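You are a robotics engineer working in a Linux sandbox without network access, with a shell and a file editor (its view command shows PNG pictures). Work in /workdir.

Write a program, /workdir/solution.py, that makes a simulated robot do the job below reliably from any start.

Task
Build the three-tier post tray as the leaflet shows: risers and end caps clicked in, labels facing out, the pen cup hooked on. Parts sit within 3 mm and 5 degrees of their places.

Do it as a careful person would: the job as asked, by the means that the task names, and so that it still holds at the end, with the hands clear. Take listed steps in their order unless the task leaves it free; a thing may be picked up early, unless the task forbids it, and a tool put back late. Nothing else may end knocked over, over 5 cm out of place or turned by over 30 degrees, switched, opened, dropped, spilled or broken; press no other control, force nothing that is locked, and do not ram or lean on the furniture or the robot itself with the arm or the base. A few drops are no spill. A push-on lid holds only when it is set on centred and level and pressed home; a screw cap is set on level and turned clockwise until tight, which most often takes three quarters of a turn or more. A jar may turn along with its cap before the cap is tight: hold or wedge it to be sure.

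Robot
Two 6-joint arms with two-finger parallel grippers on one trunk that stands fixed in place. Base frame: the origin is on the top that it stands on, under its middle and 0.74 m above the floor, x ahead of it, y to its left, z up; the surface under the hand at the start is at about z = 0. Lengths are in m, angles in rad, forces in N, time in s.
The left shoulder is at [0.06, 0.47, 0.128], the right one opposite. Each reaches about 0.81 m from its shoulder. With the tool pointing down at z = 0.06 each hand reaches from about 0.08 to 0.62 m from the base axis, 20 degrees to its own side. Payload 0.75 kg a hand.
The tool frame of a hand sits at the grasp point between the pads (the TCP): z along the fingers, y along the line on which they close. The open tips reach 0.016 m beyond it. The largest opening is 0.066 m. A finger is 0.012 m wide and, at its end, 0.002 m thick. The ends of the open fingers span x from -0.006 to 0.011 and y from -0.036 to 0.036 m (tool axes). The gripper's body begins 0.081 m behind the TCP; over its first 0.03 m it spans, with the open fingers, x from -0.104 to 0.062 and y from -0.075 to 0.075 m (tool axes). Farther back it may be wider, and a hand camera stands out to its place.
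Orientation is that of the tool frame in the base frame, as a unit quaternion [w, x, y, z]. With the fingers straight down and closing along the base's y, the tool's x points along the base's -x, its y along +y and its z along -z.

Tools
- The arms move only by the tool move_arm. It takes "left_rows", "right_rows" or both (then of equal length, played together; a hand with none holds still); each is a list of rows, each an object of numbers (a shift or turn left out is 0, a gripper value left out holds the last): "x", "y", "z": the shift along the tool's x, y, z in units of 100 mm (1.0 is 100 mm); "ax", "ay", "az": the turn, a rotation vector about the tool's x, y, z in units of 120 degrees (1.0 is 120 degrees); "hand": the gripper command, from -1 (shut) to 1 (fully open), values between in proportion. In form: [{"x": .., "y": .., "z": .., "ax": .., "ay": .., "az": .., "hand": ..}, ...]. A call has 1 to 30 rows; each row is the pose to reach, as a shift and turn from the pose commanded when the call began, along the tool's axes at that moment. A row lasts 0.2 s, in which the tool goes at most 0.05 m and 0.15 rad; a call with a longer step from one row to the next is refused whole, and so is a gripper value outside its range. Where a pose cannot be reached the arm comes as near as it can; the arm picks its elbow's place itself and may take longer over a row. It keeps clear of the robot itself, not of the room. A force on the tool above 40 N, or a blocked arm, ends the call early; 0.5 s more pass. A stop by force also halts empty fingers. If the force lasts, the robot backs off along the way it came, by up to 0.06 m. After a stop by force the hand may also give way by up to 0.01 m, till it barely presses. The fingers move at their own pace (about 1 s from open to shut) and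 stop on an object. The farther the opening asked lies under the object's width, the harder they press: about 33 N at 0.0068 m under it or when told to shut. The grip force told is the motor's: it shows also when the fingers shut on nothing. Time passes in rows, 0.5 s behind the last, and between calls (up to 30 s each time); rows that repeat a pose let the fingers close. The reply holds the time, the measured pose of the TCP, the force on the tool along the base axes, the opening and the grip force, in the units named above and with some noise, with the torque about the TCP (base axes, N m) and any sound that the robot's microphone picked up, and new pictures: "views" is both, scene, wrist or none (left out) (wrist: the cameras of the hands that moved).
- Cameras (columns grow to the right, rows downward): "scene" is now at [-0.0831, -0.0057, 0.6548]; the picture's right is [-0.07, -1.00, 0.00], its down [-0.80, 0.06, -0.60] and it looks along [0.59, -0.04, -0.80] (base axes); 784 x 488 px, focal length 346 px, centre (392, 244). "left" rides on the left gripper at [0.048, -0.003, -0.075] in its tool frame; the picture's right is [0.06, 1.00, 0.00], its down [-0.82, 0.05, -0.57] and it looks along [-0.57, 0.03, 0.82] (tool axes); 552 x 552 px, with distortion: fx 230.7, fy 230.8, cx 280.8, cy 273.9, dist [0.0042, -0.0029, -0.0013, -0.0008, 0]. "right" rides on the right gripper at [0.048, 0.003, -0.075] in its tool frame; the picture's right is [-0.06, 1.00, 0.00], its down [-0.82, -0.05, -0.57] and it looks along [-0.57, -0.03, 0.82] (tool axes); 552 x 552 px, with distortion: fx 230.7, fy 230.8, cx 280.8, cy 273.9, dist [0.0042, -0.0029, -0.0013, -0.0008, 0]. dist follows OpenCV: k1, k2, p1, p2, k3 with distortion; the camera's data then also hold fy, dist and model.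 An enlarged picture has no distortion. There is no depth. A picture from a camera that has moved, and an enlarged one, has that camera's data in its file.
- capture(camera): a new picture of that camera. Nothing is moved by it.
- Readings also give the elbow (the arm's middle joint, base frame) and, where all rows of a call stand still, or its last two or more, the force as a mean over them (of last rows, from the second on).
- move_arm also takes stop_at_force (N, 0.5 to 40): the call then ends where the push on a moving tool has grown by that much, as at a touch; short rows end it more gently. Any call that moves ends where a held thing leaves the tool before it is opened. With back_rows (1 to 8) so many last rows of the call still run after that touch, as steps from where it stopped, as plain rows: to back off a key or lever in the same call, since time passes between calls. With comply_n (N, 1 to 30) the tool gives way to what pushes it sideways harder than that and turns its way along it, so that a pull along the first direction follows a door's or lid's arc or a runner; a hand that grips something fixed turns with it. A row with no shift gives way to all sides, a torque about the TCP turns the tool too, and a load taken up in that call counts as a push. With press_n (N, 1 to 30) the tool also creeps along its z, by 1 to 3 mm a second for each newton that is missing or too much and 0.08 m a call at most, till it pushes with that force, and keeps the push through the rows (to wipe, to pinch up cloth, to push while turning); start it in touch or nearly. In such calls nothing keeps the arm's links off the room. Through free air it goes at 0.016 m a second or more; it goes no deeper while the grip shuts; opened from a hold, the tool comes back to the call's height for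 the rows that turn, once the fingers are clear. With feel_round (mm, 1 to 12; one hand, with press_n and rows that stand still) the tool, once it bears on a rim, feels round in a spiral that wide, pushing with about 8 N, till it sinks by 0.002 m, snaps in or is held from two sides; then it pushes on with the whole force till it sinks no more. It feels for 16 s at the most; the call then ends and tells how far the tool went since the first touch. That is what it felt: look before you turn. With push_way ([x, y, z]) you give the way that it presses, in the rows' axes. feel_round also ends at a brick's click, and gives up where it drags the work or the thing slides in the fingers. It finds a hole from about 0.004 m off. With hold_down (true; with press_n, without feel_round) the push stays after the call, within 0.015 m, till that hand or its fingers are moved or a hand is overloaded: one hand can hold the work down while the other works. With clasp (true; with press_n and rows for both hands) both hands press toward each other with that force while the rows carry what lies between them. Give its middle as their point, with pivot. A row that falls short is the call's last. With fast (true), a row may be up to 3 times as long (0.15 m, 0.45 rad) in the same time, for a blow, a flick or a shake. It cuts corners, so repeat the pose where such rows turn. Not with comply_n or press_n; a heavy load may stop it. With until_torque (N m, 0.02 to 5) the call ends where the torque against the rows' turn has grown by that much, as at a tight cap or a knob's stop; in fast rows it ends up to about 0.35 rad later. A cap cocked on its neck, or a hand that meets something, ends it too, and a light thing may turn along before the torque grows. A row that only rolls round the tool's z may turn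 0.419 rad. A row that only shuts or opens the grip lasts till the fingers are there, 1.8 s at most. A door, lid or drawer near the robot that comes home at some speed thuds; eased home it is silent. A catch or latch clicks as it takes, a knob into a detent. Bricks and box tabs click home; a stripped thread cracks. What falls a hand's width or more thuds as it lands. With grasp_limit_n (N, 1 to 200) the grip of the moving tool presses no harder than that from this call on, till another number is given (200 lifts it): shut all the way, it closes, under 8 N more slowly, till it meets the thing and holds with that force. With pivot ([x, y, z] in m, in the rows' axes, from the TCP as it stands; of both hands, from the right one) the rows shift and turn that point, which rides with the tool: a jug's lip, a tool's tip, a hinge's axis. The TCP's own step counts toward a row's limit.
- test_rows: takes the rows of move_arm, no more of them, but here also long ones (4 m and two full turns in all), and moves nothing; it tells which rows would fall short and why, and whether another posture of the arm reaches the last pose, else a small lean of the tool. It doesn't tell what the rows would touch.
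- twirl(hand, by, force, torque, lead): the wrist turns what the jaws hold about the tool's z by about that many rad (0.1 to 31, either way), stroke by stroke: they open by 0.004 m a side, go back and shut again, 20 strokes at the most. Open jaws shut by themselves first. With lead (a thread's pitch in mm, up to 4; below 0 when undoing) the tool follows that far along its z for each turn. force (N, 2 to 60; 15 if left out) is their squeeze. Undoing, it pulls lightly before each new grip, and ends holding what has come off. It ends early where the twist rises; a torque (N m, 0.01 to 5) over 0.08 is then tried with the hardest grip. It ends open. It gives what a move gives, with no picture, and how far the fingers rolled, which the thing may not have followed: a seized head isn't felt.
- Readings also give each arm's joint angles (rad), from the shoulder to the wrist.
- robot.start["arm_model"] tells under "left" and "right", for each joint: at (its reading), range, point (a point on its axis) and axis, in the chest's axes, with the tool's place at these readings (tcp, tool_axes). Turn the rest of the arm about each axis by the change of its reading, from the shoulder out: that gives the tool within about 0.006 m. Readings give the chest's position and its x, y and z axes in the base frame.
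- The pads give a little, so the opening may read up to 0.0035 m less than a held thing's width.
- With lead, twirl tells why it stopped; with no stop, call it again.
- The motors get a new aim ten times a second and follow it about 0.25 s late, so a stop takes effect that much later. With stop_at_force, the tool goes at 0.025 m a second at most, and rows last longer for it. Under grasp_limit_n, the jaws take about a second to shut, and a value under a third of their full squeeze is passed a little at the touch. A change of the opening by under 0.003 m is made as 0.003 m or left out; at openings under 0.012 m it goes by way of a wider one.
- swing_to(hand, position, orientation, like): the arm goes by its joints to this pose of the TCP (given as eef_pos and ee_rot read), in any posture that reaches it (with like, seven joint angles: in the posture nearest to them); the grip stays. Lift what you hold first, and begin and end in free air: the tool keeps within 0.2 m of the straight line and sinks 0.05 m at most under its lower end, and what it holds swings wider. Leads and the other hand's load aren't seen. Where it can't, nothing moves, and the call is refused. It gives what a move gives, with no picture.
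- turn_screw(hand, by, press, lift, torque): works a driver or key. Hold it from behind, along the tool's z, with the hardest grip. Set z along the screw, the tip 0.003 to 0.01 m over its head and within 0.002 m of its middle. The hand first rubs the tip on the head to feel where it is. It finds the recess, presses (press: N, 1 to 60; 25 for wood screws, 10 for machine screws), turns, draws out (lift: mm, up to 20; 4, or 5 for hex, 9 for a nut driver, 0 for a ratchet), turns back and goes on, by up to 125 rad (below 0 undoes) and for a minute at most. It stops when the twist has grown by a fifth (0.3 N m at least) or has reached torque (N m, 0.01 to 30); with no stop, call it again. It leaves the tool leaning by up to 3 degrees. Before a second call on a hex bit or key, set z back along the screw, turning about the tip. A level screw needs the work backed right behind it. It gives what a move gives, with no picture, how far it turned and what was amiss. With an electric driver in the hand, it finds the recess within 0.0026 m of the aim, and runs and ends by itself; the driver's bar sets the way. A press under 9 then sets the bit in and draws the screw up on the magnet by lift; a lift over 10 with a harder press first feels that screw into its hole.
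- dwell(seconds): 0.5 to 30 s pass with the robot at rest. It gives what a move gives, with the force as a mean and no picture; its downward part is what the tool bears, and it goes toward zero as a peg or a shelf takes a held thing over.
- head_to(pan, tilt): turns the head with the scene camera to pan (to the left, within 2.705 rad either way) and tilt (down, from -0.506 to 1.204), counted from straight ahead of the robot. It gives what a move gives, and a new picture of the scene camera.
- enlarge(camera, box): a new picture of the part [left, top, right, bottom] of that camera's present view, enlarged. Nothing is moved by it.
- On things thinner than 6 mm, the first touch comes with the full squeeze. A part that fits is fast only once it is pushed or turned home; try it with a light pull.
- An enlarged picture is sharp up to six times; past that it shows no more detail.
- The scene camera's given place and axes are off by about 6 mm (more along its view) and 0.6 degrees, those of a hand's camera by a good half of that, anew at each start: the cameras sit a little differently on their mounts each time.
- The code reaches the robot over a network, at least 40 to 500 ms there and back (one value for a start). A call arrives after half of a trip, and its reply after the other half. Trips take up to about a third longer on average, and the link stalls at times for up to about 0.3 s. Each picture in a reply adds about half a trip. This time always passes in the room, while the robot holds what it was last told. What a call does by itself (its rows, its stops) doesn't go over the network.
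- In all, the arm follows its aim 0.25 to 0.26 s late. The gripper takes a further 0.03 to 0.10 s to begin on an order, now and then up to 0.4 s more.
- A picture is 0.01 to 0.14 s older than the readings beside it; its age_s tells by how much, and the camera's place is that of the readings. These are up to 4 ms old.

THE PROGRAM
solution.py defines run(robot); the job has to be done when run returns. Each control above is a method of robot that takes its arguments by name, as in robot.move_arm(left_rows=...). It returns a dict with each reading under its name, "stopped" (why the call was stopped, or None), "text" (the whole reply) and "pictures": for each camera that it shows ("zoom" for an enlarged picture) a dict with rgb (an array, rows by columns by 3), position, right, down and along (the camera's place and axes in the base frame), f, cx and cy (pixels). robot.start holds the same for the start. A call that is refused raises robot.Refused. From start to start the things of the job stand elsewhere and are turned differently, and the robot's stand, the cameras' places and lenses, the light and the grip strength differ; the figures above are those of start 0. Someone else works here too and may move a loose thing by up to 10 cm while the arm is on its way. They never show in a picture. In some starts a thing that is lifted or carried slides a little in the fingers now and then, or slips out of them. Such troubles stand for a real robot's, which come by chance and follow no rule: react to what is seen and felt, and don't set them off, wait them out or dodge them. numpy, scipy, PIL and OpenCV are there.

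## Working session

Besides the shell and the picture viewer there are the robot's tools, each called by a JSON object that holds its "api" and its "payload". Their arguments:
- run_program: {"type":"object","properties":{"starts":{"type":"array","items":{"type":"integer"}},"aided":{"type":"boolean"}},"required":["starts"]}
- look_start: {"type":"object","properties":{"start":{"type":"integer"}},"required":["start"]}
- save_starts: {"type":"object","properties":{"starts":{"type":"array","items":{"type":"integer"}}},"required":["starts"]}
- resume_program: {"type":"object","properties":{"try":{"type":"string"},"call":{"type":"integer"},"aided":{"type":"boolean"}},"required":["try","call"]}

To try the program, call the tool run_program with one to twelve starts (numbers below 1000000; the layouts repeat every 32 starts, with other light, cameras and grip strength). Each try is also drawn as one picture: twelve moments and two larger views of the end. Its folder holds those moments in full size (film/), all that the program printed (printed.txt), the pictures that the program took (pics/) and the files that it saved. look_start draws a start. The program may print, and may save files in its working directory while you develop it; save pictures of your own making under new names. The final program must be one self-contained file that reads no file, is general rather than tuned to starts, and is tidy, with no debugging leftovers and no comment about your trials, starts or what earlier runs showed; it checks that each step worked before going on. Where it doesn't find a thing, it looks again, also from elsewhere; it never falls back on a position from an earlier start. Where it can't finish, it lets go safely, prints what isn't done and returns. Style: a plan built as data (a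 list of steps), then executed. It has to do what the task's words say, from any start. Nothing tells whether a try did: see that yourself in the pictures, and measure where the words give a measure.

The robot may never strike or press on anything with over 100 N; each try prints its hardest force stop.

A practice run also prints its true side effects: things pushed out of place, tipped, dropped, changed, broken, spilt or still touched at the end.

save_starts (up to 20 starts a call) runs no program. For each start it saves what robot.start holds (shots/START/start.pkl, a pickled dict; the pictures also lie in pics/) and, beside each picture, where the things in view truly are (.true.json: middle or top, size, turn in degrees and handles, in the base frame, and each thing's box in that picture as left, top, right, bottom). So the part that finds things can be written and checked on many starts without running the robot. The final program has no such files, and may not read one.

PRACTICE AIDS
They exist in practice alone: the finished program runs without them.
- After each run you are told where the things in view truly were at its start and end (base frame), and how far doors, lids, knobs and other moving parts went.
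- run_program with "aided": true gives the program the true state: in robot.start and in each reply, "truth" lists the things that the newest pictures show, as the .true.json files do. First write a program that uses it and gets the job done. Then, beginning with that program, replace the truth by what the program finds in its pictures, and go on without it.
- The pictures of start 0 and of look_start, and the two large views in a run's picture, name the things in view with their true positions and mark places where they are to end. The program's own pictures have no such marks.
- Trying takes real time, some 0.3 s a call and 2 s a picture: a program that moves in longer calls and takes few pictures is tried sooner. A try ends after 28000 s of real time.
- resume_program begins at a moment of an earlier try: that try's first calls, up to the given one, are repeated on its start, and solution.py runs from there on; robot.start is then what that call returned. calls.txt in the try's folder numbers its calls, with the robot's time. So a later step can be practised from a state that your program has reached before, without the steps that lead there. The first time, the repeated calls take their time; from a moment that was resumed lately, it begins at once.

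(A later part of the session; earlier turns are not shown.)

```bash
cd /workdir; wc -l src/*; cat build.sh; cat src/a_geom.py src/b_shapes.py
```

```text
   104 src/a_geom.py
   145 src/b_shapes.py
   324 src/c_vision.py
   175 src/d_parts.py
   343 src/e_arm.py
   174 src/f_cell.py
   209 src/g_find.py
   157 src/h_grasp.py
   222 src/i_skills.py
   319 src/j_job.py
  2172 total
#!/bin/bash
# usage: build.sh [dev files...]
cd /workdir; cat src/[a-z]_*.py "$@" > solution.py; python3 -c "import ast;ast.parse(open('solution.py').read())"
import math
from dataclasses import dataclass

import cv2
import numpy as np
from scipy import ndimage
from scipy.linalg import block_diag
from scipy.optimize import least_squares
from scipy.spatial.transform import Rotation

MM = 0.001
DEG = math.pi / 180
UP = np.array([0.0, 0.0, 1.0])


# ---------------------------------------------------------------- poses

def rot(vector):
    return cv2.Rodrigues(np.asarray(vector, float))[0]


def rotvec(matrix):
    return Rotation.from_matrix(matrix[:3, :3]).as_rotvec()


def pose(turn=None, origin=(0, 0, 0)):
    result = np.eye(4)
    if turn is not None:
        result[:3, :3] = turn
    result[:3, 3] = origin
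    return result


def shift(x=0.0, y=0.0, z=0.0):
    return pose(None, (x, y, z))


def spin(axis, angle):
    result = np.eye(4)
    a, b = (axis + 1) % 3, (axis + 2) % 3
    result[a, a] = result[b, b] = math.cos(angle)
    result[b, a] = math.sin(angle)
    result[a, b] = -result[b, a]
    return result


def rx(angle):
    return spin(0, angle)


def ry(angle):
    return spin(1, angle)


def rz(angle):
    return spin(2, angle)


def place(x=0.0, y=0.0, z=0.0, turn=0.0):
    """A level pose from mm and degrees."""
    return shift(x * MM, y * MM, z * MM) @ rz(turn * DEG)


def inv(frame):
    back = frame[:3, :3].T
    return pose(back, -back @ frame[:3, 3])


def apply(frame, points):
    return np.asarray(points, float) @ frame[:3, :3].T + frame[:3, 3]


def twist(frame):
    return np.concatenate([frame[:3, 3], rotvec(frame)])


def untwist(vector):
    return pose(rot(vector[3:]), vector[:3])


def heading(frame):
    return math.atan2(frame[1, 0], frame[0, 0])


def lean(frame):
    return math.acos(np.clip(frame[2, 2], -1, 1))


def wrap(angle):
    return (angle + math.pi) % (2 * math.pi) - math.pi


def norm(vector):
    return float(np.linalg.norm(vector))


def unit(vector):
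    return np.asarray(vector, float) / max(norm(vector), 1e-12)


def blend(first, second, part):
    turn = rotvec(first[:3, :3].T @ second[:3, :3])
    return pose(first[:3, :3] @ rot(turn * part), first[:3, 3] + (second[:3, 3] - first[:3, 3]) * part)


# ---------------------------------------------------------------- shapes

TABLE_RGB = (190, 190, 180)
BLACK, BLUE, ORANGE = (64, 64, 63), (45, 80, 135), (182, 90, 22)
GREEN, YELLOW, RED = (55, 130, 62), (190, 152, 35), (172, 56, 48)
WOOD, STEEL, GREY, WHITE = (156, 123, 80), (140, 135, 120), (100, 102, 98), (200, 200, 190)
HOLE, SOOT = (12, 12, 12), (40, 40, 38)
RING = np.array([rz(k * 30 * DEG)[:3, 0] for k in range(12)])


def lattice(low, high, gap):
    steps = [np.linspace(a, b, math.ceil((b - a) / gap) + 1) for a, b in zip(low, high)]
    return np.stack(np.meshgrid(*steps), -1).reshape(-1, len(steps))


class Shape:
    """Boxes and upright cones in a part's own frame, given in mm, with their edges."""

    def __init__(self):
        self.boxes, self.cones = [], []

    def box(self, x, y, z, rgb, side=0.6, trim=0.0):
        """side: brightness of upright faces; trim: how far the upright corners are rounded."""
        self.boxes.append((*np.sort([x, y, z]).ravel() * MM, *rgb, side, trim * MM))
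        return self

    def cone(self, x, y, z, radii, rgb, side=0.6):
        self.cones.append((*np.array([x, y, *z, *radii]) * MM, *rgb, side))
        return self

    def done(self):
        boxes = np.array(self.boxes, float).reshape(-1, 11)
        self.cones = np.array(self.cones, float).reshape(-1, 10)
        self.low, self.high = boxes[:, 0:6:2], boxes[:, 1:6:2]
        self.rgb = np.vstack([boxes[:, 6:9], self.cones[:, 6:9]])
        self.side = np.concatenate([boxes[:, 9], self.cones[:, 9]])
        lines = []
        for index, (low, high) in enumerate(zip(self.low, self.high)):
            trim = boxes[index, 10]
            for axis in range(2 if trim else 3):
                others = [k for k in range(3) if k != axis]
                for a in (low[others[0]], high[others[0]]):
                    for b in (low[others[1]], high[others[1]]):
                        ends = np.array([low + trim, high - trim])
                        ends[:, others] = a, b
                        lines.append((*ends.ravel(), index))
        self.lines = np.array(lines).reshape(-1, 7)
        self.hulls = [lattice(low, high, 9) for low, high in zip(self.low, self.high)]
        dots = [lattice(low, high, 0.012) for low, high in zip(self.low, self.high)]
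        for x, y, z0, z1, r0, r1 in self.cones[:, :6]:
            rings = [RING * radius + (x, y, z) for z, radius in np.linspace((z0, r0), (z1, r1), 2 + int((z1 - z0) / 0.012))]
            self.hulls.append(np.vstack([rings[0], rings[-1]]))
            dots += [ring[::2] for ring in rings]
        self.hull, dots = np.vstack(self.hulls), np.vstack(dots)
        self.dots = dots[np.unique(np.rint(dots / 0.006), axis=0, return_index=True)[1]]
        self.least, self.most = self.hull.min(0), self.hull.max(0)
        self.corners, self.middle = lattice(self.least, self.most, 9), (self.least + self.most) / 2
        self.radius = norm(self.most - self.middle)
        return self

    def distance(self, points):
        """From each point to the nearest solid; below zero inside it."""
        points, cones = points[:, None], self.cones
        outs = [np.maximum(self.low - points, points - self.high),
                np.stack([np.linalg.norm(points[..., :2] - cones[:, :2], axis=2) - cones[:, 4:6].max(1),
                          np.maximum(cones[:, 2] - points[..., 2], points[..., 2] - cones[:, 3])], -1)]
        return np.hstack([np.linalg.norm(np.maximum(out, 0), axis=2) + np.minimum(out.max(2), 0) for out in outs]).min(1)

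    def edges(self, eye, gap):
        """Points, tangents and solid numbers on all edges and outlines as seen from eye, gap (rad) apart."""
        lines = [self.lines]
        points, tangents, owners = [], [], []
        for k, (x, y, z0, z1, r0, r1) in enumerate(self.cones[:, :6]):
            index = len(self.low) + k
            away = math.hypot(eye[0] - x, eye[1] - y)
            ratio = (r0 + (r1 - r0) * (eye[2] - z0) / (z1 - z0)) / max(away, 1e-6)
            if abs(ratio) < 1 and z1 - z0 > MM:
                for sign in (-1, 1):
                    angle = math.atan2(eye[1] - y, eye[0] - x) + sign * math.acos(ratio)
                    c, s = math.cos(angle), math.sin(angle)
                    lines.append([[x + r0 * c, y + r0 * s, z0, x + r1 * c, y + r1 * s, z1, index]])
            for z, radius in ((z0, r0), (z1, r1))[int(z1 - z0 < 0.2 * MM):]:
                count = int(np.clip(2 * math.pi * radius / (gap * math.hypot(away, eye[2] - z)), 6, 90))
                angle = np.arange(count) * 2 * math.pi / count
                c, s = np.cos(angle), np.sin(angle)
                points.append(np.stack([x + radius * c, y + radius * s, z + 0 * c], 1))
                tangents.append(np.stack([-s, c, 0 * c], 1))
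                owners.append(np.full(count, index))
        lines = np.vstack(lines)
        if len(lines):
            first, second = lines[:, :3] - eye, lines[:, 3:6] - eye
            near, far = np.linalg.norm(first, axis=1), np.linalg.norm(second, axis=1)
            span = np.arccos(np.clip((first * second).sum(1) / (near * far), -1, 1))
            counts = np.minimum(span / gap + 0.5, 150).astype(int)
            which = np.repeat(np.arange(len(lines)), counts)
            part = (np.arange(len(which)) - np.repeat(np.cumsum(counts) - counts, counts) + 0.5) / counts[which]
            part = part * near[which] / (part * near[which] + (1 - part) * far[which])
            run = (second - first)[which]
            points.append(lines[which, :3] + part[:, None] * run)
            tangents.append(run / np.linalg.norm(run, axis=1)[:, None])
            owners.append(lines[which, 6].astype(int))
        return np.vstack(points), np.vstack(tangents), np.concatenate(owners)

    def cast(self, eye, rays):
        """Depth, solid number and surface normal of the first hit of each ray."""
        rays = np.where(np.abs(rays) < 1e-9, 1e-9, rays)
        count = len(rays)
        rows = np.arange(count)
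        depth, owner, normal = np.full(count, np.inf), np.zeros(count, int), np.zeros((count, 3))
        if len(self.low):
            a, b = (self.low - eye) / rays[:, None], (self.high - eye) / rays[:, None]
            enter, leave = np.minimum(a, b), np.maximum(a, b)
            hit = np.maximum(np.maximum(enter[..., 0], enter[..., 1]), enter[..., 2])
            out = np.minimum(np.minimum(leave[..., 0], leave[..., 1]), leave[..., 2])
            hit[(hit > out) | (hit < 0)] = np.inf
            owner = hit.argmin(1)
            depth = hit[rows, owner]
            axis = enter[rows, owner].argmax(1)
            normal[rows, axis] = -np.sign(rays[rows, axis])
        if len(self.cones):
            x, y, z0, z1, r0, r1 = self.cones[:, :6].T
            dx, dy, dz = rays.T[:, :, None]
            ox, oy, slope = eye[0] - x, eye[1] - y, (r1 - r0) / (z1 - z0)
            radius = r0 + slope * (eye[2] - z0)
            a = dx * dx + dy * dy - (slope * dz) ** 2 + 1e-15
            b = ox * dx + oy * dy - radius * slope * dz
            root = b * b - a * (ox * ox + oy * oy - radius * radius)
            wall = (-b - np.sqrt(np.maximum(root, 0))) / a
            height = eye[2] + wall * dz
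            wall[(root < 0) | (height < z0) | (height > z1) | (wall < 0)] = np.inf
            lid = (np.where(dz < 0, z1, z0) - eye[2]) / dz
            lid[((ox + lid * dx) ** 2 + (oy + lid * dy) ** 2 > np.where(dz < 0, r1, r0) ** 2) | (lid < 0)] = np.inf
            best = np.minimum(wall, lid).argmin(1)
            wall, lid = wall[rows, best], lid[rows, best]
            at = np.nonzero(np.minimum(wall, lid) < depth)[0]
            best, flat = best[at], (lid < wall)[at]
            depth[at], owner[at] = np.minimum(wall, lid)[at], len(self.low) + best
            outward = eye[:2] + depth[at, None] * rays[at, :2] - self.cones[best, :2]
            outward /= np.linalg.norm(outward, axis=1)[:, None] + 1e-12
            faces = np.column_stack([outward, -slope[best]]) / np.hypot(1, slope[best])[:, None]
            faces[flat] = -np.sign(rays[at[flat], 2:]) * UP
            normal[at] = faces
        return depth, owner, normal
```

```bash
cd /workdir; cat src/c_vision.py
```

```text
# ---------------------------------------------------------------- fitting shapes to pictures

class Frame:
    """A pose that rides on a parent frame (None: the table). With a shape, it is a thing that shows."""

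    def __init__(self, name, local, parent=None, shape=None, shiny=False):
        self.name, self.local, self.parent, self.shape, self.shiny = name, local, parent, shape, shiny
        self.lost = False

    @property
    def known(self):
        return not self.lost and (self.parent is None or self.parent.known)

    @property
    def world(self):
        return self.local if self.parent is None else self.parent.world @ self.local

    def put(self, world, parent=None):
        self.parent = parent
        self.local = world if parent is None else inv(parent.world) @ world

    def rides(self, other):
        return self is other or (self.parent is not None and self.parent.rides(other))


class View:
    """An undistorted picture, the frame of its camera, and the pixels that the robot itself covers."""

    def __init__(self, picture, camera):
        self.camera, self.rgb = camera, np.ascontiguousarray(picture["rgb"])
        self.f = float(picture["f"])
        self.centre = np.array([picture["cx"] - 0.5, picture["cy"] - 0.5])
        self.size = np.array(self.rgb.shape[1::-1])
        if picture.get("dist") is not None:
            lens = np.array([[self.f, 0, self.centre[0]], [0, picture["fy"], self.centre[1]], [0, 0, 1]])
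            plain = np.array([[self.f, 0, self.centre[0]], [0, self.f, self.centre[1]], [0, 0, 1]])
            maps = cv2.initUndistortRectifyMap(lens, np.array(picture["dist"], float), None, plain,
                                               tuple(self.size), cv2.CV_32FC1)
            self.rgb = cv2.remap(self.rgb, *maps, cv2.INTER_CUBIC, borderMode=cv2.BORDER_REPLICATE)
        self.covered = np.zeros(self.rgb.shape[:2], np.uint8)
        self.blurred = {}

    def tones(self, blur):
        if blur not in self.blurred:
            self.blurred[blur] = cv2.GaussianBlur(self.rgb.astype(np.float32), (0, 0), blur)
        return self.blurred[blur]

    def pixels(self, points):
        local = apply(inv(self.camera.world), points)
        depth = local[..., 2:]
        return local[..., :2] / np.maximum(depth, 1e-4) * self.f + self.centre, depth[..., 0]

    def rays(self, pixels):
        flat = (np.asarray(pixels, float) - self.centre) / self.f
        return np.concatenate([flat, np.ones_like(flat[..., :1])], -1) @ self.camera.world[:3, :3].T

    def on_level(self, pixels, height):
        eye, rays = self.camera.world[:3, 3], self.rays(pixels)
        return eye + rays * ((height - eye[2]) / rays[..., 2:])

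    def clear(self, pixels, margin=2):
        inside = ((pixels >= margin) & (pixels < self.size - 1 - margin)).all(-1)
        whole = np.clip(np.rint(pixels), 0, self.size - 1).astype(int)
        return inside & (self.covered[whole[..., 1], whole[..., 0]] == 0)

    def sample(self, image, pixels):
        pixels = np.asarray(pixels, np.float32)
        grid = pixels.reshape(len(pixels), -1, 2)
        values = cv2.remap(image, grid[..., 0], grid[..., 1], cv2.INTER_LINEAR, borderMode=cv2.BORDER_REPLICATE)
        return values.reshape(pixels.shape[:-1] + image.shape[2:])

    def bounds(self, thing):
        pixels, depth = self.pixels(apply(thing.world, thing.shape.corners))
        if depth.max() < 0.01:
            return np.full(2, -2.0), np.full(2, -1.0)
        if depth.min() < 0.01:
            return np.zeros(2), self.size * 1.0
        return pixels.min(0), pixels.max(0)

    def shows(self, thing):
        low, high = self.bounds(thing)
        return bool((high > 0).all() and (low < self.size).all())

    def render(self, things, pixels):
        """Thing number (-1: none), solid number, depth and expected colour at these pixels."""
        eye, rays = self.camera.world[:3, 3], self.rays(pixels)
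        count = len(pixels)
        which, solid, depth = np.full(count, -1), np.zeros(count, int), np.full(count, np.inf)
        colour = np.tile(np.array(TABLE_RGB, float), (count, 1))
        for number, thing in enumerate(things):
            low, high = self.bounds(thing)
            at = np.nonzero(((pixels >= low) & (pixels <= high)).all(1))[0]
            if len(at):
                world = thing.world
                hit, owner, normal = thing.shape.cast(apply(inv(world), eye), rays[at] @ world[:3, :3])
                nearer = hit < depth[at]
                at, owner = at[nearer], owner[nearer]
                which[at], solid[at], depth[at] = number, owner, hit[nearer]
                side = thing.shape.side[owner]
                light = side + (1 - side) * np.clip(normal[nearer] @ world[2, :3], -0.3, 1)
                colour[at] = thing.shape.rgb[owner] * light[:, None]
        return which, solid, depth, colour


def tone(rgb):
    return np.sqrt(np.maximum(rgb, 0) + 8)


def lengths(vectors):
    return np.linalg.norm(vectors, axis=-1) + 1e-9


def units(vectors):
    return vectors / lengths(vectors)[..., None]


class Edges:
    """The edges that some things should show in a view, each with the colour steps found across it."""

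    STEPS = 15

    def __init__(self, view, things, wanted, scale):
        self.view, self.things, self.scale = view, [t for t in things if view.shows(t)], scale
        self.count = 0
        camera = view.camera.world
        eye = camera[:3, 3]
        found = []
        for number, thing in enumerate(self.things):
            if thing in wanted:
                world = thing.world
                points, tangents, solids = thing.shape.edges(apply(inv(world), eye), (3.5 + 1.2 * scale) / view.f)
                found.append((points, apply(world, points), tangents @ world[:3, :3].T, solids,
                              np.full(len(points), number)))
        if not found:
            return
        local, points, tangents, solids, owners = (np.concatenate(part) for part in zip(*found))
        pixels, depth = view.pixels(points)
        along = view.pixels(points + tangents * 1e-4)[0] - pixels
        along /= np.linalg.norm(along, axis=1)[:, None] + 1e-12
        across = along[:, ::-1] * (1, -1)
        probe = 0.2 + 0.7 * scale
        keep = np.nonzero((depth > 0.02) & view.clear(pixels + across * 2 * probe) &
                          view.clear(pixels - across * 2 * probe))[0]
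        if not len(keep):
            return
        offsets = np.array([-0.1, 0.1, -probe, probe])[:, None, None]
        which, solid, hit, colour = view.render(self.things, (pixels[keep] + offsets * across[keep]).reshape(-1, 2))
        which, solid, hit = which.reshape(4, -1), solid.reshape(4, -1), hit.reshape(4, -1)
        colour = tone(colour).reshape(4, -1, 3)
        step = colour[3] - colour[2]
        contrast = np.linalg.norm(step, axis=1)
        shiny = np.array([t.shiny for t in self.things] + [False])[which[2:]].any(0)
        mine = which == owners[keep]
        seen = (hit[:2] > depth[keep] * (1 - 2 / view.f) - 0.3 * MM).all(0)
        seen &= (mine[:2] & (solid[:2] == solids[keep])).any(0) & mine[2:].any(0)
        seen &= (((colour[1] - colour[0]) * step).sum(1) > 0.6 * contrast) & (contrast > 0.9)
        seen &= (mine[2:] | (hit[2:] > depth[keep] - 4 * MM)).all(0)
        keep = keep[seen]
        self.count = len(keep)
        if not self.count:
            return
        self.local, self.owners, self.solids = local[keep], owners[keep], solids[keep]
        self.pixels, self.across = pixels[keep], across[keep]
        self.outline = (which[0] != which[1])[seen]
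        self.spots = np.arange(-self.STEPS, self.STEPS + 1) * scale * 0.4
        image = view.tones(round(0.3 + 0.45 * scale, 2))
        strip = self.pixels[:, None] + self.spots[:, None] * self.across[:, None]
        values = sum(view.sample(image, strip + k * (1 + 0.4 * scale) * along[keep][:, None]) for k in (-1, 0, 1)) / 3
        tones, tint = tone(values), (units(colour[3]) - units(colour[2]))[seen]
        middle = values[:, self.STEPS - 5:self.STEPS + 6].mean(1, keepdims=True)
        slopes = 2 * np.gradient(values ** 2 / (2 * middle.clip(1)), axis=1) / tone(middle)
        by_light = np.einsum("nsc,nc->ns", units(slopes), units(step[seen])).clip(0, 1) ** 3
        by_hue = np.einsum("nsc,nc->ns", np.gradient(units(tones), axis=1), units(tint))
        by_hue = (by_hue * lengths(tones) / (0.25 * lengths(np.gradient(tones, axis=1)))).clip(0, 1) ** 2
        tinted = np.clip((lengths(tint)[:, None] - 0.06) / 0.08, 0, 1)
        answer = lengths(slopes) * np.where(shiny[seen, None], 0.6, tinted * by_hue + (1 - tinted) * by_light)
        left, middle, right = answer[:, :-2], answer[:, 1:-1], answer[:, 2:]
        peak = (middle > left) & (middle >= right) & view.clear(strip[:, 1:-1], 0)
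        peak[:, [0, -1]] = False
        expected = np.where(shiny, 2.0, np.minimum(contrast, 6))[seen, None]
        self.strength = np.where(peak, np.clip((middle - 0.25) / (0.4 * expected), 0, 1), 0)
        self.places = self.spots[1:-1] + 0.2 * scale * (left - right) / np.minimum(left - 2 * middle + right, -1e-9) * peak
        self.trust = np.clip(expected[:, 0] / 5, 0.25, 1) * np.where(self.outline, 1, 0.6)

    def points(self):
        worlds = np.array([t.world for t in self.things])[self.owners]
        return np.einsum("nij,nj->ni", worlds[:, :3, :3], self.local) + worlds[:, :3, 3]

    def match(self, spread):
        """How far each edge lies from the steps near it, and how well it is matched (0 to 1)."""
        points = self.points()
        pixels, depth = self.view.pixels(points)
        gaps = self.places - ((pixels - self.pixels) * self.across).sum(1)[:, None]
        weights = self.strength * np.exp(-0.5 * (gaps / spread) ** 2)
        total = weights.sum(1)
        return points, pixels, depth, (weights * gaps).sum(1) / (total + 1e-9), weights.max(1)

    def equations(self, spread):
        """For each thing, the normal equations of its small motion against the camera, in the table's axes."""
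        points, pixels, depth, gap, quality = self.match(spread)
        slant = -((pixels - self.view.centre) * self.across).sum(1) / self.view.f
        push = np.column_stack([self.across, slant]) @ self.view.camera.world[:3, :3].T * (self.view.f / depth[:, None])
        rows = np.hstack([push, np.cross(points, push)])
        weight = self.trust * quality / (quality + 0.15) * np.minimum(self.strength.max(1) * 2, 1) / self.scale ** 2
        for number in np.unique(self.owners):
            mine = self.owners == number
            weighted = rows[mine].T * weight[mine]
            matrix = weighted @ rows[mine]
            soften = np.linalg.inv(np.eye(6) + matrix * doubt(0.12, 0.12, 0, 0) ** 2)
            yield self.things[number], soften @ matrix, soften @ weighted @ gap[mine]

    def support(self, thing):
        """Weighted number of a thing's edge points that should show, and of those that do."""
        if not self.count or thing not in self.things:
            return 0.0, 0.0
        mine = self.owners == self.things.index(thing)
        quality = self.match(1.0 * self.scale)[4]
        return float(self.trust[mine].sum()), float((self.trust * quality)[mine].sum())


class World:
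    """All frames, with the joint covariance of their small errors along and about their own axes."""

    def __init__(self):
        self.frames, self.spread, self.edges = [], np.zeros((0, 0)), []

    @property
    def things(self):
        return [frame for frame in self.frames if frame.shape and frame.known]

    def add(self, frame, unsure, axes=None):
        self.frames.append(frame)
        self.spread = np.pad(self.spread, (0, 6))
        self.loosen(frame, unsure, axes)
        return frame

    def slot(self, frame):
        first = 6 * self.frames.index(frame)
        return slice(first, first + 6)

    def loosen(self, frame, unsure, axes=None):
        """Adds doubt, given in the axes of a pose or else in those of the table."""
        turn = np.kron(np.eye(2), frame.world[:3, :3].T @ (np.eye(3) if axes is None else axes[:3, :3]))
        at = self.slot(frame)
        self.spread[at, at] += turn * unsure ** 2 @ turn.T

    def put(self, frame, where, parent, unsure, axes=None):
        frame.put(where, parent)
        frame.lost = False
        self.spread[self.slot(frame)] = self.spread[:, self.slot(frame)] = 0
        self.loosen(frame, unsure, axes)

    def turn(self, frame, motion):
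        """Turns a frame about its own origin, keeping its doubt."""
        at, back = self.slot(frame), np.kron(np.eye(2), motion[:3, :3].T)
        frame.local = frame.local @ motion
        self.spread[at] = back @ self.spread[at]
        self.spread[:, at] = self.spread[:, at] @ back.T

    def saved(self):
        return [(frame.local, frame.parent, frame.lost) for frame in self.frames], self.spread.copy()

    def restore(self, saved):
        for frame, state in zip(self.frames, saved[0]):
            frame.local, frame.parent, frame.lost = state
        self.spread = saved[1].copy()

    def lever(self, frame):
        """How the errors of all frames move this one."""
        rows = np.zeros((6, len(self.spread)))
        while frame is not None:
            world, part = frame.world, rows[:, self.slot(frame)]
            part[:3, :3] = part[3:, 3:] = world[:3, :3]
            part[:3, 3:] = np.cross(world[:3, 3], world[:3, :3].T).T
            frame = frame.parent
        return rows

    def unsure(self, thing, other):
        """Largest standard deviation of a corner of the thing as seen from the other frame."""
        lever = self.lever(thing) - self.lever(other)
        spread = lever @ self.spread @ lever.T
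        rows = np.array([np.hstack([np.eye(3), np.cross(corner, np.eye(3))])
                         for corner in apply(thing.world, thing.shape.corners)])
        return math.sqrt(max(np.einsum("kij,jl,kil->ki", rows, spread, rows).max(), 0))

    def fit(self, views, wanted, coarsest, scenery=None):
        """Moves the frames until the edges of the wanted things lie on the colour steps in the views."""
        starts, size = [frame.local for frame in self.frames], len(self.spread)
        drift, spread, scenery = np.zeros(size), self.spread, scenery or self.things
        for scale in np.geomspace(max(coarsest, 1), 1, 2 + round(math.log(max(coarsest, 1), 2))):
            self.edges = [edges for edges in (Edges(view, scenery, wanted, scale) for view in views) if edges.count]
            if not self.edges:
                break
            levers = {frame: self.lever(frame) for frame in [*wanted, *(view.camera for view in views)]}
            for width in (2.5, 1.7, 1.2, 0.9, 0.8):
                parts = [(levers[thing] - levers[edges.view.camera], matrix, pull)
                         for edges in self.edges for thing, matrix, pull in edges.equations(width * scale)]
                lever = np.vstack([part[0] for part in parts])
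                matrix, pull = block_diag(*(part[1] for part in parts)), np.concatenate([part[2] for part in parts])
                cross = self.spread @ lever.T
                gain = np.linalg.solve(np.eye(len(pull)) + lever @ cross @ matrix, cross.T).T
                drift = gain @ (pull + matrix @ (lever @ drift))
                for frame, start, part in zip(self.frames, starts, drift.reshape(-1, 6)):
                    frame.local = start @ untwist(part) if part.any() else start
            spread = self.spread - gain @ matrix @ cross.T
        self.spread = (spread + spread.T) / 2

    def support(self, *things):
        """After a fit: how many edge points of these things should show, and the share of them that does."""
        due, met = np.sum([(0, 0)] + [edges.support(thing) for edges in self.edges for thing in things], axis=0)
        return float(due), float(met / max(due, 1e-9))


def doubt(level, height, tilt, turn):
    """Standard deviations in mm and degrees as a six-vector."""
    return np.array([level * MM, level * MM, height * MM, tilt * DEG, tilt * DEG, turn * DEG])


def camera_pose(picture):
    axes = np.column_stack([picture["right"], picture["down"], picture["along"]])
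    u, _, v = np.linalg.svd(axes)
    return pose(u @ v, picture["position"])
```

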